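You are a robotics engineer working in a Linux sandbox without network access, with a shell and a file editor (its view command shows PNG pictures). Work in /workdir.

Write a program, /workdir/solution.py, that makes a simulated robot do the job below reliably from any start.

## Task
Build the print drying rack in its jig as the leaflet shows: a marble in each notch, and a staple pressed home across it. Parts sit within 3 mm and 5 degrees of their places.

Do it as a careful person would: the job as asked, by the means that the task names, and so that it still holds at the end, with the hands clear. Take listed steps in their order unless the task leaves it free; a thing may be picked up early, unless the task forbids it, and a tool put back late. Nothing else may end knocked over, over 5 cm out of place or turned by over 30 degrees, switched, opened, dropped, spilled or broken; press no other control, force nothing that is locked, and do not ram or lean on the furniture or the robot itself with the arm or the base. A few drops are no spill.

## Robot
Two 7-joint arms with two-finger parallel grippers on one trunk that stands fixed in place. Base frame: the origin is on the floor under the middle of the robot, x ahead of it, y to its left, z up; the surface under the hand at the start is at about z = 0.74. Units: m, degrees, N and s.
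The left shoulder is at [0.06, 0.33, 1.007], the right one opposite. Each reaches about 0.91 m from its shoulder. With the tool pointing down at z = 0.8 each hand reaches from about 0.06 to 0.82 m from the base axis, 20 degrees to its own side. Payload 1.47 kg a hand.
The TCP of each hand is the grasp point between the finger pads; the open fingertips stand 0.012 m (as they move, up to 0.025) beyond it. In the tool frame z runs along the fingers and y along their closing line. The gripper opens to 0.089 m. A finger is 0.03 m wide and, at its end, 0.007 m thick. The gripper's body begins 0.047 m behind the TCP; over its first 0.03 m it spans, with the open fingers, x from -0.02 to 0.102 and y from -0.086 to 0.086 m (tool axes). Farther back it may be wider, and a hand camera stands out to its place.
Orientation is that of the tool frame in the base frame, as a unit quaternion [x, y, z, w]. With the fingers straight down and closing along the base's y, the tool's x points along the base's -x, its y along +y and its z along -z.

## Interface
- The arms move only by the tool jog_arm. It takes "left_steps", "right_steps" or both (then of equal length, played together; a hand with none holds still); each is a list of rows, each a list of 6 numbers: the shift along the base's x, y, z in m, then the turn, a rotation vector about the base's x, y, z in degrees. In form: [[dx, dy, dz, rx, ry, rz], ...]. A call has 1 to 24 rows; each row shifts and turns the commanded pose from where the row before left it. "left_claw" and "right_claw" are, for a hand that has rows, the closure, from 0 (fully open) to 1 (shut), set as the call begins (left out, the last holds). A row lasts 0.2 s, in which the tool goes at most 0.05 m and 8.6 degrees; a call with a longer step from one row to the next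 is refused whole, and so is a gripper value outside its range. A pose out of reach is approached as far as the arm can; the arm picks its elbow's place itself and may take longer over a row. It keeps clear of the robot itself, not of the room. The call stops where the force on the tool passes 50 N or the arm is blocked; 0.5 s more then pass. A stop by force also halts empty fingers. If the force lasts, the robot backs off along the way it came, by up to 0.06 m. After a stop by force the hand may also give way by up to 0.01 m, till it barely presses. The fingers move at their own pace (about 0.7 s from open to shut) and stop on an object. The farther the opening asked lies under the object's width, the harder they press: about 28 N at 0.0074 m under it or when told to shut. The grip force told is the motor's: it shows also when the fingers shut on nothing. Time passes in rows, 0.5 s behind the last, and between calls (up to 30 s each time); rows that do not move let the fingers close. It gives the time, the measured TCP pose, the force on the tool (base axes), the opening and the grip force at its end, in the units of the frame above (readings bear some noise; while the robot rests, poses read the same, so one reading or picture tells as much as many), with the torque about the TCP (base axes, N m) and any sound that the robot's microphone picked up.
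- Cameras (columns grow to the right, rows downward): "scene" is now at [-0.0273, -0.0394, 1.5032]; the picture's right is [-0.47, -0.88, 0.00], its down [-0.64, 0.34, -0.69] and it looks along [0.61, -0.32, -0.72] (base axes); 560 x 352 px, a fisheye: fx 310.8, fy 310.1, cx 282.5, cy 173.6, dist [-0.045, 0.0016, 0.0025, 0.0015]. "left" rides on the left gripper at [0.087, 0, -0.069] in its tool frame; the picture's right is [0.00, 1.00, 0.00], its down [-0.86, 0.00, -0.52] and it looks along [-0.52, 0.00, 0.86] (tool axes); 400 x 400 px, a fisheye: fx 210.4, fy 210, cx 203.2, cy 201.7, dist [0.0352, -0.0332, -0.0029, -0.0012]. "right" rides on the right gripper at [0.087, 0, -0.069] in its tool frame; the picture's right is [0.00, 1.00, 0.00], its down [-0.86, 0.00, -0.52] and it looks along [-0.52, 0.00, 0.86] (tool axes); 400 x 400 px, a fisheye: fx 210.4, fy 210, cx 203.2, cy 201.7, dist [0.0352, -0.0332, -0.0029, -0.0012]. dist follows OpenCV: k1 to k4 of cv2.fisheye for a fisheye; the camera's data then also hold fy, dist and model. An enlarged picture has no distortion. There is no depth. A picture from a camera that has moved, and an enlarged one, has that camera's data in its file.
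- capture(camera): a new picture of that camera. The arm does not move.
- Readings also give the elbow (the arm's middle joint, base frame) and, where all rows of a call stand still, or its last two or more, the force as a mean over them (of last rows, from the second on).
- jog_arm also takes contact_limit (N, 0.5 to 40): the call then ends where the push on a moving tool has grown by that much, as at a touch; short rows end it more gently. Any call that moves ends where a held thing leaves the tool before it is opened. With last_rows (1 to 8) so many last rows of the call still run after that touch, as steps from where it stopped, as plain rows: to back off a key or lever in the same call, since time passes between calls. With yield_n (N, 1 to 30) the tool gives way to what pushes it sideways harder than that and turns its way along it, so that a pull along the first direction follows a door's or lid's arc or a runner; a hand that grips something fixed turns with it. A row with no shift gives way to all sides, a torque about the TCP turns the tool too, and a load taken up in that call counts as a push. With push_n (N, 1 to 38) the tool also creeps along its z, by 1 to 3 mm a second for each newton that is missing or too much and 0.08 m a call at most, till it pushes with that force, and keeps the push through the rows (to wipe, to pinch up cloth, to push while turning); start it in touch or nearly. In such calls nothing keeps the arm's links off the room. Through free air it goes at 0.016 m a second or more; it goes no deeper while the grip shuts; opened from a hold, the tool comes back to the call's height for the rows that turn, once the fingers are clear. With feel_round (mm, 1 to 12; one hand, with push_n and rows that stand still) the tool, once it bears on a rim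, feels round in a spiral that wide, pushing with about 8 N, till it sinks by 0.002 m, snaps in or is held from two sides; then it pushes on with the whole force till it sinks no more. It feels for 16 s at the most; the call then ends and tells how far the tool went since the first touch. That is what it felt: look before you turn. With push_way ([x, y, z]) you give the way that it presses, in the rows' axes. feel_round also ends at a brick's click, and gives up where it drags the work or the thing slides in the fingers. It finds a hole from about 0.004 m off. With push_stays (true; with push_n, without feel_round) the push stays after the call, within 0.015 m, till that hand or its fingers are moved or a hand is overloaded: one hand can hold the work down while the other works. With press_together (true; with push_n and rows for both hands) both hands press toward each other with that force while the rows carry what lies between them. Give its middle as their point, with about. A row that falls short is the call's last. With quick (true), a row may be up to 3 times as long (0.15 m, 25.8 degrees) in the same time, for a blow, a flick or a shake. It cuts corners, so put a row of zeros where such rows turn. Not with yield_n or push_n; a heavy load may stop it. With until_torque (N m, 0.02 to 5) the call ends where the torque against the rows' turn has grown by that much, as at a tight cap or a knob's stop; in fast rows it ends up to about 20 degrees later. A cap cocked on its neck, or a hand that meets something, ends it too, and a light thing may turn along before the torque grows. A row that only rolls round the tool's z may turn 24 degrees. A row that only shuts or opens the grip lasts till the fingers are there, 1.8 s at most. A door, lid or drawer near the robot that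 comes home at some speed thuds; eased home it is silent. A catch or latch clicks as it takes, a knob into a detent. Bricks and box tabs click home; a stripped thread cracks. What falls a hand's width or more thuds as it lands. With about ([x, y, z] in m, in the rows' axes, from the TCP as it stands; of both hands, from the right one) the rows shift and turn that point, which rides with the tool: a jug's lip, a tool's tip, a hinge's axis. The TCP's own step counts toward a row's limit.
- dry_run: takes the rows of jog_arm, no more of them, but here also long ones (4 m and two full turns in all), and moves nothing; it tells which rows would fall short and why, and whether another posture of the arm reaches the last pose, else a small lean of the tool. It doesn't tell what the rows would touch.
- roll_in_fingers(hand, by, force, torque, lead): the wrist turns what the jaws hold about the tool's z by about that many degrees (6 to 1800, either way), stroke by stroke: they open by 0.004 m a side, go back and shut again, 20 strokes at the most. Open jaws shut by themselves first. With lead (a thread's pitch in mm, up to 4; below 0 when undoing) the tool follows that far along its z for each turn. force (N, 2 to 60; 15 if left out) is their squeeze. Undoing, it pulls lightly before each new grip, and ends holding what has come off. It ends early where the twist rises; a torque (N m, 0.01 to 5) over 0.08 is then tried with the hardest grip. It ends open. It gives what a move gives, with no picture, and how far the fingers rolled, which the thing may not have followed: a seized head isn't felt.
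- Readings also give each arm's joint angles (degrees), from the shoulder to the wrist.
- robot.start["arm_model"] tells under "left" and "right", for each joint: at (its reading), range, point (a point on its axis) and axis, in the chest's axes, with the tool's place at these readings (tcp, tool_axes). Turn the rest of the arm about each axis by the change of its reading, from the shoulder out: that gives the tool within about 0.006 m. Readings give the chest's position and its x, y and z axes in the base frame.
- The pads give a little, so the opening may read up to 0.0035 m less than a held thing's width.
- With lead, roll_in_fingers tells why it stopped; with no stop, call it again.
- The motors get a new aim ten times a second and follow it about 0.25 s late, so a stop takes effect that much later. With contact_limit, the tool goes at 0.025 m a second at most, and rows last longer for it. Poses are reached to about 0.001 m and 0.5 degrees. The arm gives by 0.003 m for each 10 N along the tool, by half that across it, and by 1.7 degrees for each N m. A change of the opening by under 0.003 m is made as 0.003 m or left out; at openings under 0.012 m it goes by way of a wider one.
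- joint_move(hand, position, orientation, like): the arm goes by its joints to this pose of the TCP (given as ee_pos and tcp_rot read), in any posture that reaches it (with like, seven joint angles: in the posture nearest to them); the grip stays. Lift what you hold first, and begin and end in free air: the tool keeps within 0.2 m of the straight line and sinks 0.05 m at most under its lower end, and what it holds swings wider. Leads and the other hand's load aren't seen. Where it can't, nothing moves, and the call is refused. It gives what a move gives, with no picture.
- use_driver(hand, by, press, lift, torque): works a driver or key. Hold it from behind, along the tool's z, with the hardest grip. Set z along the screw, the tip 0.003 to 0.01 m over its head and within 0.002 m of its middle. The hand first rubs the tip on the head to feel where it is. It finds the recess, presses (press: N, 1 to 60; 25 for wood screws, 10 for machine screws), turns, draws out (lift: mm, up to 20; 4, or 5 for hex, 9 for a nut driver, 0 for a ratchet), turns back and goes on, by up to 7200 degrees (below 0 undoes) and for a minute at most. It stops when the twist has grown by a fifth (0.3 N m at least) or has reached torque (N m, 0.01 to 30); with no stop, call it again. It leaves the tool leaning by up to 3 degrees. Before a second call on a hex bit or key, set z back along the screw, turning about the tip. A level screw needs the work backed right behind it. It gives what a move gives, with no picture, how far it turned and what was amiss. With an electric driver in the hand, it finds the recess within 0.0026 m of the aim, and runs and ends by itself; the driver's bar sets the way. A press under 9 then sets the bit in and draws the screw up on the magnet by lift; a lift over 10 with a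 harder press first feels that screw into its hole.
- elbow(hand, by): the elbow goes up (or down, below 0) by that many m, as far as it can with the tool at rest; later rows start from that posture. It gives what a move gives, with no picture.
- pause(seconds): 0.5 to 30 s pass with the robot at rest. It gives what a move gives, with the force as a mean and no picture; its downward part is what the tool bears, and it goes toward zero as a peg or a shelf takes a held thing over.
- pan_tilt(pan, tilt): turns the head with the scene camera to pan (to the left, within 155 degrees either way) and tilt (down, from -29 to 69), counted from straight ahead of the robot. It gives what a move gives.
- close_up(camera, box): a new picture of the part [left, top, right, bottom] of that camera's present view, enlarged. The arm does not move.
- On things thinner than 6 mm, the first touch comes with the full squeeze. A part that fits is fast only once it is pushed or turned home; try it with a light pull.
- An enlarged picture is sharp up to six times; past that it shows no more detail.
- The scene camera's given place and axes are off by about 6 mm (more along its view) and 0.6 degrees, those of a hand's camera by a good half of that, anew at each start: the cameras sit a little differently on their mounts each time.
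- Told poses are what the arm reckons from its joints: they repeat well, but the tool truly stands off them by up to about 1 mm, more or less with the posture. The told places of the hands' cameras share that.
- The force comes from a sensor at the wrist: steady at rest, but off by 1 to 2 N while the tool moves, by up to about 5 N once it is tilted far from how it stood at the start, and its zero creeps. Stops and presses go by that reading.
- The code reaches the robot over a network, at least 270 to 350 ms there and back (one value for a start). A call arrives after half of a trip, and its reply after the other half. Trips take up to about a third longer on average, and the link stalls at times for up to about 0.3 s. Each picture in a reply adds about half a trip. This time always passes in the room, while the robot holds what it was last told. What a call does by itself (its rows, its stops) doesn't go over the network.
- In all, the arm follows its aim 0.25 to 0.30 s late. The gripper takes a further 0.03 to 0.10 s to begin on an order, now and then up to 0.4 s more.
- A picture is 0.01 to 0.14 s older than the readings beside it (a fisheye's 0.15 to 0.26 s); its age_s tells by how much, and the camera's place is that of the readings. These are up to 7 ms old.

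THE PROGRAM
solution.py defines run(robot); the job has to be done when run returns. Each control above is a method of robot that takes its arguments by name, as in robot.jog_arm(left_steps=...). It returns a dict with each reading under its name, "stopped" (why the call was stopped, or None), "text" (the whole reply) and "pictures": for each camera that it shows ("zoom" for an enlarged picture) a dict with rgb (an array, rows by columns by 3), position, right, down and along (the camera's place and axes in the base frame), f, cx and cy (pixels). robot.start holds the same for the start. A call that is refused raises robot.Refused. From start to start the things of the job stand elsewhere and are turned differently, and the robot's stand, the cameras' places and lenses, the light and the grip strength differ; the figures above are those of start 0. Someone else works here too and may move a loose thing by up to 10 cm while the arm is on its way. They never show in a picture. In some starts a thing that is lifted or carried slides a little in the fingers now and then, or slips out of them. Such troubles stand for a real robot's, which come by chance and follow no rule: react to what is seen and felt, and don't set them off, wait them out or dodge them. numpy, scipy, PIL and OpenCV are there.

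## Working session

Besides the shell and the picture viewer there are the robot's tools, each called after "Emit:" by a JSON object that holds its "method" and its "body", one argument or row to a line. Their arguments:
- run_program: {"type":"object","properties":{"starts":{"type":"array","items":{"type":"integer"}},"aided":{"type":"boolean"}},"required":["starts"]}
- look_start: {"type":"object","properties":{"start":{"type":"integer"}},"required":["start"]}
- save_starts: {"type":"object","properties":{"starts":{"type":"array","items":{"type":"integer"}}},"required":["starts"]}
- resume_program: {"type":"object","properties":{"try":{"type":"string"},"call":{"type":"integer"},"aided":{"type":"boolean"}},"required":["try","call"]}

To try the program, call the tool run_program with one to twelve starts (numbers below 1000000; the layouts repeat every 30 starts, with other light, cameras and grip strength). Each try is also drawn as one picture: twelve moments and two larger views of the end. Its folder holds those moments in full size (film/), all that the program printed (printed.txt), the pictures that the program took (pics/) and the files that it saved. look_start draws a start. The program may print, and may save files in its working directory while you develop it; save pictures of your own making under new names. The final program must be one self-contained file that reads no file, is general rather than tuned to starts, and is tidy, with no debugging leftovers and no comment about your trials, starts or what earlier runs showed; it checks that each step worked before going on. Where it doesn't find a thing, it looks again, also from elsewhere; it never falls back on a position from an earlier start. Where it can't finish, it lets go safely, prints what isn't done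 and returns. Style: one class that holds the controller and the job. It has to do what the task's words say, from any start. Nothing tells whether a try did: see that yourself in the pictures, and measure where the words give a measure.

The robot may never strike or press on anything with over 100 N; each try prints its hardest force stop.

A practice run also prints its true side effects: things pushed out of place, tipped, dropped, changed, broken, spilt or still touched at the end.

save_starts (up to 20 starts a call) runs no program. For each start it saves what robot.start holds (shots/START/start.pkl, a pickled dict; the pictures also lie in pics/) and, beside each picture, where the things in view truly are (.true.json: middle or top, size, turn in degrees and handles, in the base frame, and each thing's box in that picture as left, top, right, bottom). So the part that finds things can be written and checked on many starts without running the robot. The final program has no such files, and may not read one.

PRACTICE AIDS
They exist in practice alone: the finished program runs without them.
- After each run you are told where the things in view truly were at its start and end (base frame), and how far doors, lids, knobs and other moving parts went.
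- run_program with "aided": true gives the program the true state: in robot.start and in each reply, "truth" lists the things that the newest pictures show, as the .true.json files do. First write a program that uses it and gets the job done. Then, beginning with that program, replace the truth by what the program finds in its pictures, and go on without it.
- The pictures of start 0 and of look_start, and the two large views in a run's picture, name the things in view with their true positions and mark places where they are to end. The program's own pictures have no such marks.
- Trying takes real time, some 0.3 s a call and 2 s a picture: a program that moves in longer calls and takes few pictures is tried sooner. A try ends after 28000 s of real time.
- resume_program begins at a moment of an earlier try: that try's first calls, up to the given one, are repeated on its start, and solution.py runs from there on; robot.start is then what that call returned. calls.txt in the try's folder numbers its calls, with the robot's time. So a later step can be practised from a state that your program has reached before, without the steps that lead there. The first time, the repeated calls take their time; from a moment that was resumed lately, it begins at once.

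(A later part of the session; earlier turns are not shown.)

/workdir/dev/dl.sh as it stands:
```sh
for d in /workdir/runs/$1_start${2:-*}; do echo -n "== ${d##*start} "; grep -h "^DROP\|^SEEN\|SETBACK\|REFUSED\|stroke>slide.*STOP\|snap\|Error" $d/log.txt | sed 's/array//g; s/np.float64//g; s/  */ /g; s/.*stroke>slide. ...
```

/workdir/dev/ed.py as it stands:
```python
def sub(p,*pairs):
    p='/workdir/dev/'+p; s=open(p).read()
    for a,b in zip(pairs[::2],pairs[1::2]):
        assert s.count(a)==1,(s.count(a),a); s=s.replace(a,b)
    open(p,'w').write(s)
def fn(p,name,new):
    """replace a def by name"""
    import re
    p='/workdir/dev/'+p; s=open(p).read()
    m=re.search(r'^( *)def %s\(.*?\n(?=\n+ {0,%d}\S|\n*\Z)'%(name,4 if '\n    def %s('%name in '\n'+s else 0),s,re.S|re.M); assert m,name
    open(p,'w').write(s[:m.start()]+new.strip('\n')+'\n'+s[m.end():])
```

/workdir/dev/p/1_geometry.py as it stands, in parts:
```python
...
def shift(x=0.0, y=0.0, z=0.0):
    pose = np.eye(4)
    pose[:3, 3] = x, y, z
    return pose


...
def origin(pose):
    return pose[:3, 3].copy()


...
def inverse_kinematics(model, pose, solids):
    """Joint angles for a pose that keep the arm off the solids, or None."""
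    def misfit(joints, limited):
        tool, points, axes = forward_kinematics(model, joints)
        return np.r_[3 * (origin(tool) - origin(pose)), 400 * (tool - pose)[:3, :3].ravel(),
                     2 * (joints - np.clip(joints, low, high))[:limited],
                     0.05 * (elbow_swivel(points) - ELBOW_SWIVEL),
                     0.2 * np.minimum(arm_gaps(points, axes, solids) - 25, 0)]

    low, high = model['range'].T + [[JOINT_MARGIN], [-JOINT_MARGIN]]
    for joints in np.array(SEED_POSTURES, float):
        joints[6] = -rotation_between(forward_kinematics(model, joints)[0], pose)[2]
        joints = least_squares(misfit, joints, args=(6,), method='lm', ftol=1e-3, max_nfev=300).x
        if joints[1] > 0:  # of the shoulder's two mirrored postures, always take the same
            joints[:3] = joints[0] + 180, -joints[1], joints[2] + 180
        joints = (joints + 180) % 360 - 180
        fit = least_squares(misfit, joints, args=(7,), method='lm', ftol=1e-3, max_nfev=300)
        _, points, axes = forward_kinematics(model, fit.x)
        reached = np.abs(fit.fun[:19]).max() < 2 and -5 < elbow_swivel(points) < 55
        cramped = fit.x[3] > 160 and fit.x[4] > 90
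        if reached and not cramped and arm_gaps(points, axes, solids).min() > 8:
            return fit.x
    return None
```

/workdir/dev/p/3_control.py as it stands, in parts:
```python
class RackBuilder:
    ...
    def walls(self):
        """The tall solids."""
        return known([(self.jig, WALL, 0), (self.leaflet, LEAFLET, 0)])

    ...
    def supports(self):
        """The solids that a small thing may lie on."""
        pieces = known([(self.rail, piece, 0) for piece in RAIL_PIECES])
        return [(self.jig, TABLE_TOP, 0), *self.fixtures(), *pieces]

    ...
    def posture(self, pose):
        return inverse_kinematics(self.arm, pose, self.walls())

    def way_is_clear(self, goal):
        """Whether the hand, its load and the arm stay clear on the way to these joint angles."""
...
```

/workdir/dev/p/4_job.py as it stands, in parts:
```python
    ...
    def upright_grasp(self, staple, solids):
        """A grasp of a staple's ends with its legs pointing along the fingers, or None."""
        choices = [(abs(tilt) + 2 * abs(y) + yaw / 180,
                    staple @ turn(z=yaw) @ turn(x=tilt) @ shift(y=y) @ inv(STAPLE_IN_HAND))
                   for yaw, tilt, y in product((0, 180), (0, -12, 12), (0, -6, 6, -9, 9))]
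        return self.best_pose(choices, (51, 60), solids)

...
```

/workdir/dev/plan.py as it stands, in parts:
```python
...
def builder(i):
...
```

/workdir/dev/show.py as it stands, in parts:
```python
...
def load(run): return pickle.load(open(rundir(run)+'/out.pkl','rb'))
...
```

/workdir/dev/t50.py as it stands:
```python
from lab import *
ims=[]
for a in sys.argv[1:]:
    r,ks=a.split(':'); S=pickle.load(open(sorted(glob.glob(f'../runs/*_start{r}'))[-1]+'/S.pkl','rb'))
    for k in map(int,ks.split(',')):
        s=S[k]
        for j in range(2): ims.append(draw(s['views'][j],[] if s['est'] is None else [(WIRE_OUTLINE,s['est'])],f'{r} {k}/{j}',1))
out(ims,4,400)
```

Emit:
{"method": "run_program", "body": {
  "starts": [365,361,366,367,368,369],
  "aided": true
}}

```text
start 365: the program ran to its end; ended at 1034 s after 501 calls; force stops 0; side effects: none; picture: runs/043_start365/film.png
truly, at the start (base frame, m): notched rail middle [0.442, -0.213, 0.753], turned 90.0 degrees; blue marble middle [0.61, -0.233, 0.75], turned -157.0 degrees; blue marble middle [0.425, -0.446, 0.75], turned -127.0 degrees; blue marble middle [0.542, -0.228, 0.759], turned 57.0 degrees; wire staple middle [0.45, -0.005, 0.757], turned -90.0 degrees; wire staple middle [0.495, -0.005, 0.757], turned -90.0 degrees; wire staple middle [0.54, -0.005, 0.757], turned -90.0 degrees; blue bundle middle [0.515, 0.105, 0.748], turned 0.0 degrees; white sample box right front ear middle [0.428, 0.187, 0.741], turned to -0.0 degrees (shut 90.0, open 0.0); white sample box right side middle [0.515, 0.187, 0.741], turned to 0.0 degrees (shut 90.0, open 0.0); white sample box right back ear middle [0.603, 0.187, 0.741], turned to 0.0 degrees (shut 90.0, open 0.0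); white sample box right lid wing middle [0.69, 0.199, 0.741], turned to 0.0 degrees (shut 90.0, open 0.0); drying rack leaflet middle [0.77, -0.191, 0.873], turned -90.0 degrees; white sample box front wall middle [0.427, 0.34, 0.741], turned to -0.0 degrees (shut 90.0, open 0.0); white sample box middle [0.515, 0.34, 0.741], turned -90.0 degrees; white sample box wall top middle [0.397, 0.34, 0.741], turned to -0.0 degrees (shut 90.0, open 0.0)
truly, at the end (base frame, m): notched rail middle [0.534, -0.205, 0.762], turned -90.0 degrees; blue marble middle [0.533, -0.126, 0.763], turned -67.0 degrees; blue marble middle [0.533, -0.203, 0.763], turned 53.0 degrees; blue marble middle [0.533, -0.279, 0.763], turned 52.0 degrees; wire staple middle [0.531, -0.281, 0.768], turned -90.0 degrees; wire staple middle [0.531, -0.205, 0.768], turned -90.0 degrees; wire staple middle [0.531, -0.129, 0.768], turned -90.0 degrees; drying rack leaflet middle [0.77, -0.191, 0.873], turned -90.0 degrees; white sample box inner wall middle [0.368, 0.34, 0.741], turned to -0.0 degrees (shut 90.0, open 0.0); white sample box wall top middle [0.397, 0.34, 0.741], turned to -0.0 degrees (shut 90.0, open 0.0); white sample box front wall middle [0.427, 0.34, 0.741], turned to -0.0 degrees (shut 90.0, open 0.0); white sample box right front ear middle [0.428, 0.187, 0.741], turned to -0.0 degrees (shut 90.0, open 0.0); blue bundle middle [0.515, 0.105, 0.748], turned 0.0 degrees; white sample box middle [0.515, 0.34, 0.741], turned -90.0 degrees; white sample box right side middle [0.515, 0.187, 0.741], turned to 0.0 degrees (shut 90.0, open 0.0); white sample box left front ear middle [0.428, 0.493, 0.741], turned to -0.0 degrees (shut 90.0, open 0.0)
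truly, parts that move: white sample box right front ear turns from 90 (shut) to 0 (open) degrees: -0 at the start, -0 to -0 on the way, -0 at the end; white sample box right side turns from 90 (shut) to 0 (open) degrees: 0 at the start, 0 to 0 on the way, 0 at the end; white sample box right back ear turns from 90 (shut) to 0 (open) degrees: 0 at the start, 0 to 0 on the way, 0 at the end; white sample box right lid wing turns from 90 (shut) to 0 (open) degrees: 0 at the start, 0 to 0 on the way, 0 at the end; white sample box front wall turns from 90 (shut) to 0 (open) degrees: -0 at the start, -0 to -0 on the way, -0 at the end; white sample box wall top turns from 90 (shut) to 0 (open) degrees: -0 at the start, -0 to -0 on the way, -0 at the end; white sample box inner wall turns from 90 (shut) to 0 (open) degrees: -0 at the start, -0 to -0 on the way, -0 at the end; white sample box left front ear turns from 90 (shut) to 0 (open) degrees: -0 at the start, -0 to -0 on the way, -0 at the end
501;1033.6;the arm was stopped on its way

start 361: the program ran to its end; ended at 1102 s after 560 calls; force stops 0; side effects: none; picture: runs/043_start361/film.png
truly, at the start (base frame, m): notched rail middle [0.442, -0.258, 0.753], turned -114.0 degrees; blue marble middle [0.485, -0.497, 0.75], turned 150.0 degrees; blue marble middle [0.567, -0.483, 0.75], turned -164.0 degrees; blue marble middle [0.629, -0.496, 0.75], turned -125.0 degrees; wire staple middle [0.5, -0.055, 0.757], turned -90.0 degrees; wire staple middle [0.545, -0.055, 0.757], turned -90.0 degrees; wire staple middle [0.59, -0.055, 0.757], turned -90.0 degrees; blue bundle middle [0.565, 0.055, 0.748], turned 0.0 degrees; white sample box right front ear middle [0.478, 0.137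, 0.741], turned to -0.0 degrees (shut 90.0, open 0.0); white sample box right side middle [0.565, 0.137, 0.741], turned to 0.0 degrees (shut 90.0, open 0.0); white sample box right back ear middle [0.653, 0.137, 0.741], turned to 0.0 degrees (shut 90.0, open 0.0); white sample box front wall middle [0.477, 0.29, 0.741], turned to -0.0 degrees (shut 90.0, open 0.0); white sample box wall top middle [0.447, 0.29, 0.741], turned to -0.0 degrees (shut 90.0, open 0.0); white sample box inner wall middle [0.418, 0.29, 0.741], turned to -0.0 degrees (shut 90.0, open 0.0); white sample box right lid wing middle [0.739, 0.149, 0.741], turned to 0.0 degrees (shut 90.0, open 0.0); white sample box middle [0.565, 0.29, 0.741], turned -90.0 degrees
truly, at the end (base frame, m): notched rail middle [0.585, -0.255, 0.762], turned -90.0 degrees; blue marble middle [0.583, -0.252, 0.763], turned -29.0 degrees; blue marble middle [0.584, -0.175, 0.763], turned 16.0 degrees; blue marble middle [0.583, -0.328, 0.763], turned 54.0 degrees; wire staple middle [0.582, -0.331, 0.768], turned -90.0 degrees; wire staple middle [0.582, -0.255, 0.768], turned -90.0 degrees; wire staple middle [0.582, -0.179, 0.768], turned 90.0 degrees; drying rack leaflet middle [0.792, -0.29, 0.873], turned -80.0 degrees; white sample box inner wall middle [0.418, 0.29, 0.741], turned to -0.0 degrees (shut 90.0, open 0.0); white sample box wall top middle [0.447, 0.29, 0.741], turned to -0.0 degrees (shut 90.0, open 0.0); white sample box front wall middle [0.477, 0.29, 0.741], turned to -0.0 degrees (shut 90.0, open 0.0); blue bundle middle [0.565, 0.055, 0.748], turned 0.0 degrees; white sample box right front ear middle [0.478, 0.137, 0.741], turned to -0.0 degrees (shut 90.0, open 0.0); white sample box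 middle [0.565, 0.29, 0.741], turned -90.0 degrees; white sample box left front ear middle [0.478, 0.443, 0.741], turned to -0.0 degrees (shut 90.0, open 0.0); white sample box right side middle [0.565, 0.137, 0.741], turned to 0.0 degrees (shut 90.0, open 0.0)
truly, parts that move: white sample box right front ear turns from 90 (shut) to 0 (open) degrees: -0 at the start, -0 to -0 on the way, -0 at the end; white sample box right side turns from 90 (shut) to 0 (open) degrees: 0 at the start, 0 to 0 on the way, 0 at the end; white sample box right back ear turns from 90 (shut) to 0 (open) degrees: 0 at the start, 0 to 0 on the way, 0 at the end; white sample box front wall turns from 90 (shut) to 0 (open) degrees: -0 at the start, -0 to -0 on the way, -0 at the end; white sample box wall top turns from 90 (shut) to 0 (open) degrees: -0 at the start, -0 to -0 on the way, -0 at the end; white sample box inner wall turns from 90 (shut) to 0 (open) degrees: -0 at the start, -0 to -0 on the way, -0 at the end; white sample box right lid wing turns from 90 (shut) to 0 (open) degrees: 0 at the start, 0 to 0 on the way, 0 at the end; white sample box left front ear turns from 90 (shut) to 0 (open) degrees: -0 at the start, -0 to -0 on the way, -0 at the end
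560;1101.5;the arm has no clear way

start 366: the program ran to its end; ended at 932 s after 482 calls; force stops 0; side effects: none; picture: runs/043_start366/film.png
truly, at the start (base frame, m): notched rail middle [0.379, -0.35, 0.753], turned -109.0 degrees; blue marble middle [0.592, -0.409, 0.75], turned -18.0 degrees; blue marble middle [0.677, -0.316, 0.75], turned -4.0 degrees; blue marble middle [0.612, -0.343, 0.75], turned -144.0 degrees; wire staple middle [0.495, -0.005, 0.757], turned -90.0 degrees; blue bundle middle [0.515, 0.105, 0.748], turned 0.0 degrees; white sample box right front ear middle [0.428, 0.187, 0.741], turned to -0.0 degrees (shut 90.0, open 0.0); white sample box right side middle [0.515, 0.187, 0.741], turned to 0.0 degrees (shut 90.0, open 0.0); white sample box right back ear middle [0.603, 0.187, 0.741], turned to 0.0 degrees (shut 90.0, open 0.0)
truly, at the end (base frame, m): notched rail middle [0.535, -0.205, 0.762], turned -90.0 degrees; blue marble middle [0.534, -0.203, 0.763], turned 72.0 degrees; blue marble middle [0.533, -0.127, 0.763], turned 60.0 degrees; blue marble middle [0.534, -0.279, 0.763], turned -54.0 degrees; wire staple middle [0.532, -0.281, 0.768], turned -90.0 degrees; wire staple middle [0.532, -0.205, 0.768], turned 90.0 degrees; wire staple middle [0.532, -0.129, 0.768], turned -90.0 degrees; drying rack leaflet middle [0.785, -0.252, 0.873], turned -79.0 degrees; white sample box inner wall middle [0.368, 0.34, 0.741], turned to -0.0 degrees (shut 90.0, open 0.0); white sample box wall top middle [0.397, 0.34, 0.741], turned to -0.0 degrees (shut 90.0, open 0.0); white sample box front wall middle [0.427, 0.34, 0.741], turned to -0.0 degrees (shut 90.0, open 0.0); white sample box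 right front ear middle [0.428, 0.187, 0.741], turned to -0.0 degrees (shut 90.0, open 0.0); blue bundle middle [0.515, 0.105, 0.748], turned 0.0 degrees; white sample box middle [0.515, 0.34, 0.741], turned -90.0 degrees; white sample box right side middle [0.515, 0.187, 0.741], turned to 0.0 degrees (shut 90.0, open 0.0); white sample box left front ear middle [0.428, 0.493, 0.741], turned to -0.0 degrees (shut 90.0, open 0.0)
truly, parts that move: white sample box right front ear turns from 90 (shut) to 0 (open) degrees: -0 at the start, -0 to -0 on the way, -0 at the end; white sample box right side turns from 90 (shut) to 0 (open) degrees: 0 at the start, 0 to 0 on the way, 0 at the end; white sample box right back ear turns from 90 (shut) to 0 (open) degrees: 0 at the start, 0 to 0 on the way, 0 at the end; white sample box inner wall turns from 90 (shut) to 0 (open) degrees: -0 at the start, -0 to -0 on the way, -0 at the end; white sample box wall top turns from 90 (shut) to 0 (open) degrees: -0 at the start, -0 to -0 on the way, -0 at the end; white sample box front wall turns from 90 (shut) to 0 (open) degrees: -0 at the start, -0 to -0 on the way, -0 at the end; white sample box left front ear turns from 90 (shut) to 0 (open) degrees: -0 at the start, -0 to -0 on the way, -0 at the end; white sample box back wall turns from 90 (shut) to 0 (open) degrees: -0 at the start, -0 to -0 on the way, -0 at the end
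482;931.9;the arm was stopped on its way

start 367: the program ran to its end; ended at 1012 s after 522 calls; force stops 0; side effects: none; picture: runs/043_start367/film.png
truly, at the start (base frame, m): notched rail middle [0.474, -0.308, 0.753], turned 87.0 degrees; blue marble middle [0.568, -0.545, 0.75], turned -21.0 degrees; blue marble middle [0.599, -0.263, 0.759], turned -15.0 degrees; blue marble middle [0.571, -0.436, 0.75], turned -164.0 degrees; wire staple middle [0.55, -0.105, 0.757], turned -90.0 degrees; wire staple middle [0.595, -0.105, 0.757], turned -90.0 degrees; white sample box right front ear middle [0.528, 0.087, 0.741], turned to -0.0 degrees (shut 90.0, open 0.0); blue bundle middle [0.615, 0.005, 0.748], turned 0.0 degrees; white sample box right side middle [0.615, 0.087, 0.741], turned to 0.0 degrees (shut 90.0, open 0.0); white sample box inner wall middle [0.468, 0.24, 0.741], turned to -0.0 degrees (shut 90.0, open 0.0); white sample box wall top middle [0.497, 0.24, 0.741], turned to -0.0 degrees (shut 90.0, open 0.0); white sample box front wall middle [0.527, 0.24, 0.741], turned to -0.0 degrees (shut 90.0, open 0.0); white sample box right back ear middle [0.703, 0.087, 0.741], turned to 0.0 degrees (shut 90.0, open 0.0); drying rack leaflet middle [0.798, -0.345, 0.873], turned -92.0 degrees; white sample box middle [0.615, 0.24, 0.741], turned -90.0 degrees
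truly, at the end (base frame, m): notched rail middle [0.636, -0.305, 0.762], turned -90.0 degrees; blue marble middle [0.634, -0.302, 0.763], turned 159.0 degrees; blue marble middle [0.634, -0.378, 0.763], turned -1.0 degrees; blue marble middle [0.634, -0.226, 0.763], turned -74.0 degrees; wire staple middle [0.633, -0.381, 0.768], turned -90.0 degrees; wire staple middle [0.633, -0.305, 0.768], turned -90.0 degrees; wire staple middle [0.633, -0.229, 0.768], turned 90.0 degrees; drying rack leaflet middle [0.799, -0.345, 0.873], turned -92.0 degrees; white sample box inner wall middle [0.468, 0.24, 0.741], turned to -0.0 degrees (shut 90.0, open 0.0); white sample box wall top middle [0.497, 0.24, 0.741], turned to -0.0 degrees (shut 90.0, open 0.0); blue bundle middle [0.615, 0.005, 0.748], turned 0.0 degrees; white sample box front wall middle [0.527, 0.24, 0.741], turned to -0.0 degrees (shut 90.0, open 0.0); white sample box left front ear middle [0.528, 0.393, 0.741], turned to -0.0 degrees (shut 90.0, open 0.0); white sample box right front ear middle [0.528, 0.087, 0.741], turned to -0.0 degrees (shut 90.0, open 0.0); white sample box middle [0.615, 0.24, 0.741], turned -90.0 degrees; white sample box left side middle [0.615, 0.393, 0.741], turned to 0.0 degrees (shut 90.0, open 0.0)
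truly, parts that move: white sample box right front ear turns from 90 (shut) to 0 (open) degrees: -0 at the start, -0 to -0 on the way, -0 at the end; white sample box right side turns from 90 (shut) to 0 (open) degrees: 0 at the start, 0 to 0 on the way, 0 at the end; white sample box inner wall turns from 90 (shut) to 0 (open) degrees: -0 at the start, -0 to -0 on the way, -0 at the end; white sample box wall top turns from 90 (shut) to 0 (open) degrees: -0 at the start, -0 to -0 on the way, -0 at the end; white sample box front wall turns from 90 (shut) to 0 (open) degrees: -0 at the start, -0 to -0 on the way, -0 at the end; white sample box right back ear turns from 90 (shut) to 0 (open) degrees: 0 at the start, 0 to 0 on the way, 0 at the end; white sample box left front ear turns from 90 (shut) to 0 (open) degrees: -0 at the start, -0 to -0 on the way, -0 at the end; white sample box left side turns from 90 (shut) to 0 (open) degrees: 0 at the start, 0 to 0 on the way, 0 at the end
522;1011.9;a staple did not stay in the fingers

start 368: the program ran to its end; ended at 2658 s after 1468 calls; force stops 0; side effects: none; picture: runs/043_start368/film.png
truly, at the start (base frame, m): notched rail middle [0.516, -0.27, 0.753], turned -91.0 degrees; blue marble middle [0.573, -0.227, 0.75], turned -168.0 degrees; blue marble middle [0.556, -0.498, 0.75], turned -135.0 degrees; blue marble middle [0.445, -0.298, 0.75], turned -134.0 degrees; wire staple middle [0.55, -0.055, 0.757], turned -90.0 degrees; white sample box right front ear middle [0.528, 0.137, 0.741], turned to -0.0 degrees (shut 90.0, open 0.0); blue bundle middle [0.615, 0.055, 0.748], turned 0.0 degrees; white sample box right side middle [0.615, 0.137, 0.741], turned to 0.0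 degrees (shut 90.0, open 0.0); white sample box inner wall middle [0.468, 0.29, 0.741], turned to -0.0 degrees (shut 90.0, open 0.0); white sample box wall top middle [0.497, 0.29, 0.741], turned to -0.0 degrees (shut 90.0, open 0.0)
truly, at the end (base frame, m): notched rail middle [0.635, -0.255, 0.762], turned -90.0 degrees; blue marble middle [0.633, -0.176, 0.763], turned -79.0 degrees; blue marble middle [0.633, -0.252, 0.763], turned 44.0 degrees; blue marble middle [0.632, -0.328, 0.763], turned -134.0 degrees; wire staple middle [0.632, -0.331, 0.768], turned -90.0 degrees; wire staple middle [0.583, -0.103, 0.752], turned -109.0 degrees; wire staple middle [0.64, -0.055, 0.757], turned -90.0 degrees; blue bundle middle [0.615, 0.055, 0.748], turned 0.0 degrees; drying rack leaflet middle [0.871, -0.306, 0.873], turned -86.0 degrees; white sample box inner wall middle [0.468, 0.29, 0.741], turned to -0.0 degrees (shut 90.0, open 0.0); white sample box right side middle [0.615, 0.137, 0.741], turned to 0.0 degrees (shut 90.0, open 0.0); white sample box wall top middle [0.497, 0.29, 0.741], turned to -0.0 degrees (shut 90.0, open 0.0); white sample box right back ear middle [0.703, 0.137, 0.741], turned to 0.0 degrees (shut 90.0, open 0.0); white sample box front wall middle [0.527, 0.29, 0.741], turned to -0.0 degrees (shut 90.0, open 0.0); white sample box right front ear middle [0.528, 0.137, 0.741], turned to -0.0 degrees (shut 90.0, open 0.0); white sample box right lid wing middle [0.789, 0.149, 0.741], turned to 0.0 degrees (shut 90.0, open 0.0)
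truly, parts that move: white sample box right front ear turns from 90 (shut) to 0 (open) degrees: -0 at the start, -0 to -0 on the way, -0 at the end; white sample box right side turns from 90 (shut) to 0 (open) degrees: 0 at the start, 0 to 0 on the way, 0 at the end; white sample box inner wall turns from 90 (shut) to 0 (open) degrees: -0 at the start, -0 to -0 on the way, -0 at the end; white sample box wall top turns from 90 (shut) to 0 (open) degrees: -0 at the start, -0 to -0 on the way, -0 at the end; white sample box front wall turns from 90 (shut) to 0 (open) degrees: -0 at the start, -0 to -0 on the way, -0 at the end; white sample box left front ear turns from 90 (shut) to 0 (open) degrees: -0 at the start, -0 to -0 on the way, -0 at the end; white sample box left side turns from 90 (shut) to 0 (open) degrees: 0 at the start, 0 to 0 on the way, 0 at the end; white sample box right back ear turns from 90 (shut) to 0 (open) degrees: 0 at the start, 0 to 0 on the way, 0 at the end
1468;2658.1; as a staple is lost. Not done: the middle staple, the left staple, the last check.

start 369: the program ran to its end; ended at 1603 s after 955 calls; force stops 0; side effects: none; picture: runs/043_start369/film.png
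truly, at the start (base frame, m): notched rail middle [0.475, -0.229, 0.753], turned -97.0 degrees; blue marble middle [0.382, -0.252, 0.75], turned -11.0 degrees; blue marble middle [0.4, -0.29, 0.75], turned -118.0 degrees; blue marble middle [0.557, -0.403, 0.764], turned 142.0 degrees; wire staple middle [0.5, -0.005, 0.757], turned -90.0 degrees; wire staple middle [0.545, -0.005, 0.757], turned -90.0 degrees; wire staple middle [0.59, -0.005, 0.757], turned -90.0 degrees; blue bundle middle [0.565, 0.105, 0.748], turned 0.0 degrees; white sample box right front ear middle [0.478, 0.187, 0.741], turned to -0.0 degrees (shut 90.0, open 0.0); white sample box right side middle [0.565, 0.187, 0.741], turned to 0.0 degrees (shut 90.0, open 0.0); white sample box right back ear middle [0.653, 0.187, 0.741], turned to 0.0 degrees (shut 90.0, open 0.0); white sample box wall top middle [0.447, 0.34, 0.741], turned to -0.0 degrees (shut 90.0, open 0.0); white sample box front wall middle [0.477, 0.34, 0.741], turned to -0.0 degrees (shut 90.0, open 0.0); white sample box inner wall middle [0.418, 0.34, 0.741], turned to -0.0 degrees (shut 90.0, open 0.0); white sample box middle [0.565, 0.34, 0.741], turned -90.0 degrees; white sample box right lid wing middle [0.74, 0.199, 0.741], turned to 0.0 degrees (shut 90.0, open 0.0)
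truly, at the end (base frame, m): notched rail middle [0.586, -0.205, 0.762], turned -90.0 degrees; blue marble middle [0.583, -0.125, 0.763], turned -11.0 degrees; blue marble middle [0.583, -0.202, 0.763], turned -118.0 degrees; blue marble middle [0.583, -0.279, 0.763], turned -153.0 degrees; wire staple middle [0.583, -0.281, 0.768], turned -90.0 degrees; wire staple middle [0.555, -0.053, 0.742], turned -172.0 degrees; wire staple middle [0.59, -0.005, 0.757], turned -90.0 degrees; blue bundle middle [0.565, 0.105, 0.748], turned 0.0 degrees; white sample box right side middle [0.565, 0.187, 0.741], turned to 0.0 degrees (shut 90.0, open 0.0); white sample box right front ear middle [0.478, 0.187, 0.741], turned to -0.0 degrees (shut 90.0, open 0.0); white sample box right back ear middle [0.653, 0.187, 0.741], turned to 0.0 degrees (shut 90.0, open 0.0); white sample box inner wall middle [0.418, 0.34, 0.741], turned to -0.0 degrees (shut 90.0, open 0.0); white sample box wall top middle [0.447, 0.34, 0.741], turned to -0.0 degrees (shut 90.0, open 0.0); white sample box front wall middle [0.477, 0.34, 0.741], turned to -0.0 degrees (shut 90.0, open 0.0); drying rack leaflet middle [0.84, -0.206, 0.873], turned -85.0 degrees; white sample box right lid wing middle [0.74, 0.199, 0.741], turned to 0.0 degrees (shut 90.0, open 0.0)
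truly, parts that move: white sample box right front ear turns from 90 (shut) to 0 (open) degrees: -0 at the start, -0 to -0 on the way, -0 at the end; white sample box right side turns from 90 (shut) to 0 (open) degrees: 0 at the start, 0 to 0 on the way, 0 at the end; white sample box right back ear turns from 90 (shut) to 0 (open) degrees: 0 at the start, 0 to 0 on the way, 0 at the end; white sample box wall top turns from 90 (shut) to 0 (open) degrees: -0 at the start, -0 to -0 on the way, -0 at the end; white sample box front wall turns from 90 (shut) to 0 (open) degrees: -0 at the start, -0 to -0 on the way, -0 at the end; white sample box inner wall turns from 90 (shut) to 0 (open) degrees: -0 at the start, -0 to -0 on the way, -0 at the end; white sample box right lid wing turns from 90 (shut) to 0 (open) degrees: 0 at the start, 0 to 0 on the way, 0 at the end; white sample box left front ear turns from 90 (shut) to 0 (open) degrees: -0 at the start, -0 to -0 on the way, -0 at the end
955;1602.4; as a staple is lost. Not done: the middle staple, the left staple, the last check.
```

```bash
cd /workdir/dev; bash dl.sh 043 | cut -c1-1200
```

```text
== 361 [-200, -85, 16], 0 err 1.0, 2.1;DROP 1;[-207, -85, 27], 0 err 0.0, 1.6;w 0 [51.0, 0, 51.0, 0, 3.0, 0, 3.0, 0];[189, -63, 8], 40 err 6.0, 2.1;snap;DROP 1;[-194, -43, 27], 1 err 2.0, 0.9;w 0 [51.0, 0, 51.0, 0, 3.0, 0, 3.0, 0];[190, -62, 8], 40 err 5.0, 1.9;DROP 4;[-163, -77, 9], 91 err 3.0, 2.6;w 0 [];!the fingers cannot get at a fallen staple;[-163, -77, 9], 91 err 6.0, 3.1;w 0 [];!the fingers cannot get at a fallen staple;[-163, -77, 9], 91 err None;[-163, -77, 9], 91 err None;None err None;None err None;[-163, -77, 9], 91 err 11.0, 2.5;w 0 [3.0, 10];[189, -58, 8], 40 err 4.0, 1.0;!the arm has no clear way;[189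, -58, 8], 40 err 7.0, 1.6;snap;DROP 2;[-202, -3, 18], 90 err 5.0, 0.9;w 0 [51.0, 0];[189, -71, 8], 40 err 1.0, 0.7;snap;
== 365 [-201, -85, 17], 0 err 0.0, 1.0;DROP 3;[-49, 3, 37], 90 err 2.0, 1.2;w 0 [51.0, 0, 51.0, 0];[189, -71, 9], 40 err 4.0, 0.6;snap;DROP 1;[-192, -45, 19], 90 err 21.0, 2.1;w 0 [51.0, 0];[189, -70, 9], 40 err 9.0, 2.3;DROP 1;[-206, -31, 19], 90 err 20.0, 3.1;w 0 [51.0, 0];!the arm was stopped on its way;[-135, 46, 7], 125 err 4.0, 2.0;w 0 [51.0, 0, 51.0, 0];[190, -72, 9], 40 err 3.0, 0.7;snap;DROP 2;[-202, -0, 19], 90 err 9.0, 2.7;w 0 [51.0, 0];[189, -72, 9], 40 err 7.0, 1.1;snap;
== 366 [-201, -83, 16], 0 err 1.0, 2.0;DROP 2;[-197, -77, 18], 90 err 7.0, 1.6;w 0 [51.0, 0];[187, -70, 8], 40 err 9.0, 2.2;snap;DROP 3;[-81, -13, 36], 90 err 13.0, 1.3;w 0 [51.0, 0, 3.0, 10];!the arm was stopped on its way;[159, -59, 9], 90 err 2.0, 1.7;w 0 [3.0, 51];[188, -69, 8], 40 err 7.0, 1.5;DROP 4;[-117, -62, 1], 90 err 5.0, 1.6;w 0 [51.0, 0];[188, -71, 8], 40 err 7.0, 1.8;snap;DROP 1;[-203, 1, 27], 1 err 1.0, 2.1;w 0 [51.0, 0, 51.0, 0, 3.0, 0, 3.0, 0];[188, -64, 8], 40 err 6.0, 1.4;snap;
== 367 [-200, -84, 16], 0 err 0.0, 2.1;DROP 4;[ 35, -59, 5], 120 err 1.0, 0.9;w 0 [51.0, 0, 51.0, 0, 3.0, 0];[189, -61, 8], 40 err 3.0, 0.7;snap;!the arm has no clear way;[ -4, -130, 1], 90 err 1.0, 1.2;w 0 [51.0, 0];[189, -60, 8], 40 err 5.0, 0.7;DROP 2;[-197, -32, 18], 90 err 6.0, 2.3;w 0 [51.0, 0];[189, -59, 8], 40 err 5.0, 0.5;snap;!a staple did not stay in the fingers;[-203, 11, 18], 90 err 10.0, 2.7;w 0 [51.0, 0];[189, -57, 8], 40 err 6.0, 0.7;DROP 1;[-195, -16, 18], 90 err 0.0, 1.1;w 0 [51.0, 0];[189, -60, 8], 40 err 3.0, 1.0;snap;
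== 368 [-199, -85, 16], 0 err 1.0, 2.3;DROP 3;[-90, -72, 1], 90 err 7.0, 2.0;w 0 [51.0, 0, 51.0, 0, 3.0, 0];[190, -60, 8], 40 err 10.0, 1.9;snap;DROP 3;None err None;[-151, -52, 11], 90 err None;None err None;[-151, -52, 11], 90 err None;None err None;[-151, -52, 11], 90 err None;None err None;None err None;None err None;None err None;None err None;[-151, -52, 11], 90 err None;[-151, -52, 11], 90 err None;None err None;[-151, -52, 11], 90 err None;None err None;None err None;[-151, -52, 11], 90 err None;None err None;None err None;None err None;[-151, -52, 11], 90 err None;None err None;[-151, -52, 11], 90 err None;None err None;None err None;None err None;None err None;[-151, -52, 11], 90 err None;[-151, -52, 11], 90 err None;None err None;[-151, -52, 11], 90 err None;None err None;[-151, -52, 11], 90 err None;[-151, -52, 11], 90 err None;None err None;[-151, -52, 11], 90 err None;None err None;None err None;[-151, -52, 11], 90 err None;None err None;None err None;None err None;[-151, -52, 11], 90 err None;[-151, -52, 11], 90 err None;None err None;[-151, -52, 11], 90 err None;None err None;[-151, -52, 11], 90 err None;[-151, -52, 11], 90 err None;None err None;None err None;[-151
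== 369 [-200, -85, 16], 0 err 1.0, 1.8;DROP 3;[ 61, -15, 36], 90 err 17.0, 1.6;w 0 [51.0, 0, 51.0, 0, 3.0, 0, 3.0, 0];[189, -71, 8], 40 err 4.0, 0.8;snap;DROP 3;[-145, -30, 5], 120 err 15.0, 2.0;w 0 [];!the fingers cannot get at a fallen staple;[-145, -30, 5], 120 err 15.0, 1.5;w 0 [];!the fingers cannot get at a fallen staple;[-145, -30, 5], 120 err 15.0, 2.1;w 0 [51.0, 40];!a fallen staple did not stay in the fingers;[-150, -31, 5], 119 err 6.0, 0.6;w 1 [51.0, 40, 51.0, 40];!a fallen staple did not stay in the fingers;None err None;[-152, -30, 1], 90 err None;None err None;None err None;None err None;None err None;None err None;None err None;None err None;None err None;[-152, -30, 1], 90 err None;[-152, -30, 1], 90 err None;[-152, -30, 1], 90 err None;None err None;[-152, -30, 1], 90 err None;None err None;None err None;None err None;[-152, -30, 1], 90 err None;None err None;None err None;None err None;None err None;None err None;None err None;[-152, -30, 1], 90 err None;[-152, -30, 1], 90 err None;[-152, -30, 1], 90 err None;None err None;None err None;None err None;None err None;None err None;None err None;[-152, -30, 1], 90 err None;None err None;None err None;None err None;No
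```

```bash
cd /workdir/runs; for s in 361 367; do grep -n -m1 -B7 -A5 "no clear way" 043_start$s/log.txt | sed 's/fit_staple>//g' | cut -c1-240; echo; done
```

```text
770-#417 pic4 fetch_staple>find_stray_staple>see_staple>see_staple>look_at
771-  FIT see_staple 28 1.1 [ 2.3  1.7 -0.4] [ 0.   0.5 -4.5] at [ 522.2 -446.   756.8]
772-  FIT see_staple 72 1.18 [-2.3  0.4  0.1] [23.9 -0.4 -0.7] at [ 522.8 -443.7  756.9]
773-SEEN (array([189., -58.,   8.]), 40) err (np.float64(4.0), np.float64(1.0))
774-#418 t806.4 fetch_staple>take_staple>set_fingers [ 540.3 -443.8  837.1] F [-0.3 -0.3  0.1] w 60.0 0.0 
775-#419 t811.5 fetch_staple>take_staple>travel>swing [ 505.  -224.5  865.9] F [ 0.1 -0.6  0.5] w 60.0 0.0 
776-#420 t814.2 fetch_staple>take_staple>travel>swing [ 494.6 -441.3  835.1] F [ 0.  -0.4  0.1] w 60.0 0.1 
777:SETBACK the arm has no clear way
778-#421 t819.0 see_notch>travel>swing [ 581.5 -172.3  833.4] F [ 0.  -0.2  0.1] w 60.0 0.1 
779-#422 pic1 see_notch>look_at
780-  FIT see_notch 73 1.87 [-0.3  0.6  0. ] [-0. -0. -0.] at [ 582.6 -254.9  775. ]
781-  FIT shows_bar 28 0.03 [-0.  -1.4 -2.2] [-0.  -0.   0.7] at [ 581.2 -254.9  777.8]
782-#423 t822.2 fetch_staple>find_stray_staple>overviews>travel>swing [ 595.2 -265.4  991.6] F [-0.1 -0.3  0.2] w 60.0 0.1 

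485-  FIT take_staple 28 1.06 [0. 1. 0.] [ 0.  0. -0.] at [ 595.8 -104.   766. ]
486-#242 t442.8 fetch_staple>take_staple>approach>slide [ 594.4 -104.2  781.9] F [ 0.4 -0.2  0.1] w 60.1 0.1 
487-#243 t444.5 fetch_staple>take_staple>set_fingers [ 594.5 -104.2  782.3] F [ 0.4 -0.1  0.7] w 51.2 28.2 
488-#244 t446.7 fetch_staple>take_staple>slide [ 595.  -104.1  801.6] F [ 0.8 -0.4  0.2] w 51.2 28.3 
489-#245 t448.3 fetch_staple>take_staple>slide [ 594.9 -103.8  827. ] F [ 0.6 -0.4 -0.1] w 51.2 27.4 
490-#246 t449.7 insert_staple>travel>slide [ 595.  -104.4  835.3] F [ 0.5 -0.1  0.1] w 51.2 27.5 
491-#247 t451.2 insert_staple>travel>swing [ 597.2 -109.1  834.6] F [ 0.9 -0.1 -0.2] w 51.2 28.1 
492:SETBACK the arm has no clear way
493-#248 t458.8 travel>swing [ 514.9 -304.9  830. ] F [ 0.5 -0.5  0.1] w 51.2 27.6 
494-#249 t462.1 let_go>slide [ 515.1 -304.7  777.8] F [ 0.2 -0.2  0.1] w 51.2 27.9 STOP stopped in row 13 (right hand): the force on the tool changed by as much as was asked; the commanded pose now 
495-#250 t463.6 let_go>set_fingers [ 515.3 -304.7  778.1] F [ 0.3 -0.3  0.2] w 58.9 0.1 
496-#251 t465.6 let_go>slide [ 510.3 -310.7  834.8] F [ 0.3 -0.2 -0.1] w 58.9 0.0 
497-#252 t468.0 see_notch>travel>swing [ 631.6 -221.7  832.2] F [ 0.4 -0.3  0.1] w 58.9 0.0 
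```

```bash
cd /workdir/dev; cat > t52.py <<'E'
from t38 import *
d='../runs/043_start361'
S=pickle.load(open(d+'/S.pkl','rb')); C=pickle.load(open(d+'/calls.pkl','rb')); v=pickle.load(open(d+'/out.pkl','rb'))[-1]['vars']
s=[s for s in S if s['est'] is not None and norm(origin(s['est'])-(522.8,-443.7,756.9))<.3][0]
b=builder(1,v); b.reading.update([c for c in C if c['n']==420][0]['state']); st=s['est']
g=b.upright_grasp(st,b.walls()+b.supports()); print(g, np.array(b.reading['right_joint angles']))
for back in (0,20,30,40,50,60):
    j=b.posture(g@shift(z=-back)); print(back,j,None if j is None else b.way_is_clear(j))
print(b.arm['range'].T)
E
python t52.py
```

```text
[[   0.8   -0.1    0.6  518.5]
 [  -0.1   -1.    -0.1 -443.4]
 [   0.6   -0.    -0.8  772.9]
 [   0.     0.     0.     1. ]] [-102.3  -25.2   94.2  147.1  110.8   23.   -98.3]
0 [ 149.3  -22.  -169.2  152.7  -11.8  -29.8   -4.3] False
20 [ 147.8  -17.2 -169.   155.6  -15.3  -28.1   -1.5] False
30 [ 144.5  -14.8 -166.2  157.   -15.9  -27.    -1.3] False
40 [ 138.3  -12.4 -160.3  158.5  -15.7  -25.7   -1.9] False
50 [ 130.   -10.2 -152.3  159.8  -15.9  -24.2   -2.1] False
60 [-105.2  -22.1   97.6  147.9  116.3   20.9 -105.6] True
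[[-175. -116. -175.   -3. -175.  -95. -175.]
 [ 175.  118.  175.  181.  175.  178.  175.]]
```

```bash
cd /workdir/dev; cat > t53.py <<'E'
import pickle,glob,numpy as np
np.set_printoptions(precision=0,suppress=True,linewidth=200)
J=[]
for d in sorted(glob.glob('../runs/0[34]*/calls.pkl')):
    for c in pickle.load(open(d,'rb')):
        if c['name']=='joint_move':
            j=np.array(c['args']['like']); J.append(j)
            if j[0]>20 or j[2]<-20: print(d[8:20],c['who'][-60:],j)
J=np.array(J); print(len(J)); print(np.percentile(J,[0,.1,1,50,99,99.9,100],axis=0))
E
python t53.py | tail -30; ls; head -30 t39.py
```

```text
6575
[[-169.  -63.   33.   23.  -66.  -19. -170.]
 [-169.  -60.   34.   55.  -16.   10. -169.]
 [-160.  -54.   47.   62.   10.   27. -169.]
 [-117.  -28.  128.  112.   28.   52.   85.]
 [ -36.  -19.  153.  158.   85.   94.  169.]
 [ -13.  -10.  164.  166.  137.  103.  169.]
 [   4.  -10.  169.  171.  157.  111.  169.]]
C51.pkl
CAL.pkl
J.pkl
S_old.pkl
V.pkl
arm.py
b.png
ba.py
ba2.py
base.py
base2.py
c.png
cover.py
cover.txt
dl.sh
ds.py
e1.py
e10.py
e11.py
e12.py
e13.py
e14.py
e2.py
e3.py
e4.py
e5.py
e6.py
e7.py
e8.py
e9.py
ed.py
fits.py
jigs.py
kin.py
lab.py
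m0.png
m12.png
m18.png
m24.png
m4.npy
m6.png
mk.sh
mkdrop.py
mont.py
p
p_v1
p_v2
p_v3
plan.py
pr.sh
rec.py
show.py
sim.py
slips.py
solution_033.py
st.py
stub.py
sum.sh
t1.py
t10.py
t11.py
t12.py
t13.py
t14.py
t15.py
t16.py
t17.py
t18.py
t19.py
t2.py
t20.py
t21.py
t22.py
t23.py
t24.py
t25.py
t26.py
t27.py
t28.py
t29.py
t3.py
t30.py
t31.py
t32.py
t33.py
t34.py
t35.py
t36.py
t37.py
t38.py
t39.py
t4.py
t40.py
t41.py
t42.py
t43.py
t44.py
t45.py
t46.py
t47.py
t48.py
t49.py
t5.py
t50.py
t51.py
t52.py
t53.py
t6.py
t7.py
t8.py
t9.py
truth.py
v.py
vars.py
vs.py
from t38 import *
import t38
class A(RackBuilder):
    def swing(s,pose):
        j=s.posture(pose); st=np.array(s.reading['right_joint angles']); ok=super().swing(pose)
        G=[]
        if not ok and j is not None:
            solids=s.obstacles(); body=hand_points(round(s.width))
            for q in np.linspace(st,j,7):
                tool,points,axes=forward_kinematics(s.arm,q); p=apply(tool,body)
                G.append(round(min(distance(p,solids).min(),p[:,2].min()-TABLE-15,arm_gaps(points,axes,solids).min())))
        print('  ',ok,origin(pose).round(),None if j is None else j.round(),G); return ok
t38.builder=lambda n,v: builder(n,v,A)
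for a in [(25,42),(8,42),(11,-42),(5,-42),(26,-42),(13,-50)]: print(a); print(hang(a))
```

```bash
cd /workdir/dev; time python t38.py; python - <<'E'
from ed import *
sub('p/1_geometry.py',
"        cramped = fit.x[3] > 160 and fit.x[4] > 90\n",
"        cramped = fit.x[0] > 60 or (fit.x[3] > 160 and fit.x[4] > 90)\n")
E
python t38.py
```

```text
30
ok 202 
side unused 28 [(2, -35), (2, -42), (2, -47), (2, -52), (8, -35), (8, -42), (8, -47), (8, -52), (24, -35), (24, -42), (24, -47), (24, -52), (7, -35), (7, -42), (7, -47), (7, -52), (10, 35), (10, 42), (10, 47), (10, 52), (12, 35), (12, 42), (12, 47), (12, 52), (20, -35), (20, -42), (20, -47), (20, -52)]
no grasp 10 [(11, 52), (13, 52), (6, 52), (16, 52), (5, 52), (14, -52), (15, -52), (18, 52), (21, 52), (29, -52)]
30
ok 202 
side unused 28 [(2, -35), (2, -42), (2, -47), (2, -52), (8, -35), (8, -42), (8, -47), (8, -52), (24, -35), (24, -42), (24, -47), (24, -52), (7, -35), (7, -42), (7, -47), (7, -52), (10, 35), (10, 42), (10, 47), (10, 52), (12, 35), (12, 42), (12, 47), (12, 52), (20, -35), (20, -42), (20, -47), (20, -52)]
no grasp 10 [(11, 52), (13, 52), (6, 52), (16, 52), (5, 52), (14, -52), (15, -52), (18, 52), (21, 52), (29, -52)]
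real	2m12.004s
user	3m59.777s
sys	0m0.139s
```

```bash
cd /workdir/runs; grep -B2 "^SEEN (array(\[-151" 043_start368/log.txt | grep FIT | head -10 | cut -c1-140; grep -B2 "^SEEN (array(\[-152" 043_start369/log.txt | grep FIT | head -6 | cut -c1-140; cd ../dev; python t50.py 368:4,6 369:3,8
```

```text
  FIT see_staple 28 0.26 [-3.1 -0.5 -3.9] [-0.4 35.   1.3] at [576.3 -94.6 757.1]
  FIT see_staple 72 0.81 [ 8.9 -0.7 -1. ] [94.5 -4.5  0.1] at [ 574.1 -101.   751.2]
  FIT see_staple 28 0.3 [-7.9  0.5 -5.3] [ 0.5 25.6 -2.3] at [575.3 -98.3 755.7]
  FIT see_staple 72 0.97 [ 1.5 -0.1  0.1] [88.9  1.4 -1.3] at [574.8 -99.6 755.2]
  FIT see_staple 28 0.27 [-1.8  0.7 -5.2] [ 0.3 25.  -1.4] at [575.6 -98.1 755.9]
  FIT see_staple 72 0.92 [ 1.4 -0.1 -0.1] [90.6  2.  -2. ] at [575.1 -99.3 755.2]
  FIT see_staple 28 0.31 [-6.9 -1.8 -6.2] [  2.4  25.2 -10.8] at [575.3 -98.1 754.8]
  FIT see_staple 72 0.97 [ 1.5 -0.1  0.2] [89.9  1.1 -1.8] at [574.8 -99.4 754.3]
  FIT see_staple 28 0.28 [-3.8 -2.6 -6.6] [  4.2  32.5 -14.3] at [575.1 -95.8 754.5]
  FIT see_staple 72 0.88 [4.5 0.5 1. ] [85.9 -0.1  3.2] at [573.8 -99.9 752.9]
  FIT see_staple 28 0.4 [  4.2   8.8 -20.5] [ 0.2  7.9 -3. ] at [550.4 -43.9 740.4]
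  FIT see_staple 72 0.75 [ 3.9  0.9 -0.9] [-103.3   -4.4   -0.7] at [554.  -42.5 739. ]
  FIT see_staple 28 0.36 [  5.1 -13.9 -21.9] [  1.8 -16.9  11.9] at [549.6 -42.1 738.9]
  FIT see_staple 72 0.66 [-2.9  1.   0.8] [97.7  1.1 -3.6] at [552.8 -42.2 738.9]
  FIT see_staple 28 0.39 [ -3.5 -12.8 -19.8] [ 0.2 -3.9  5.7] at [551.2 -43.5 741.1]
  FIT see_staple 72 0.89 [-2.9  1.   1. ] [91.3  1.3 -3.4] at [554.3 -44.  741.9]
```

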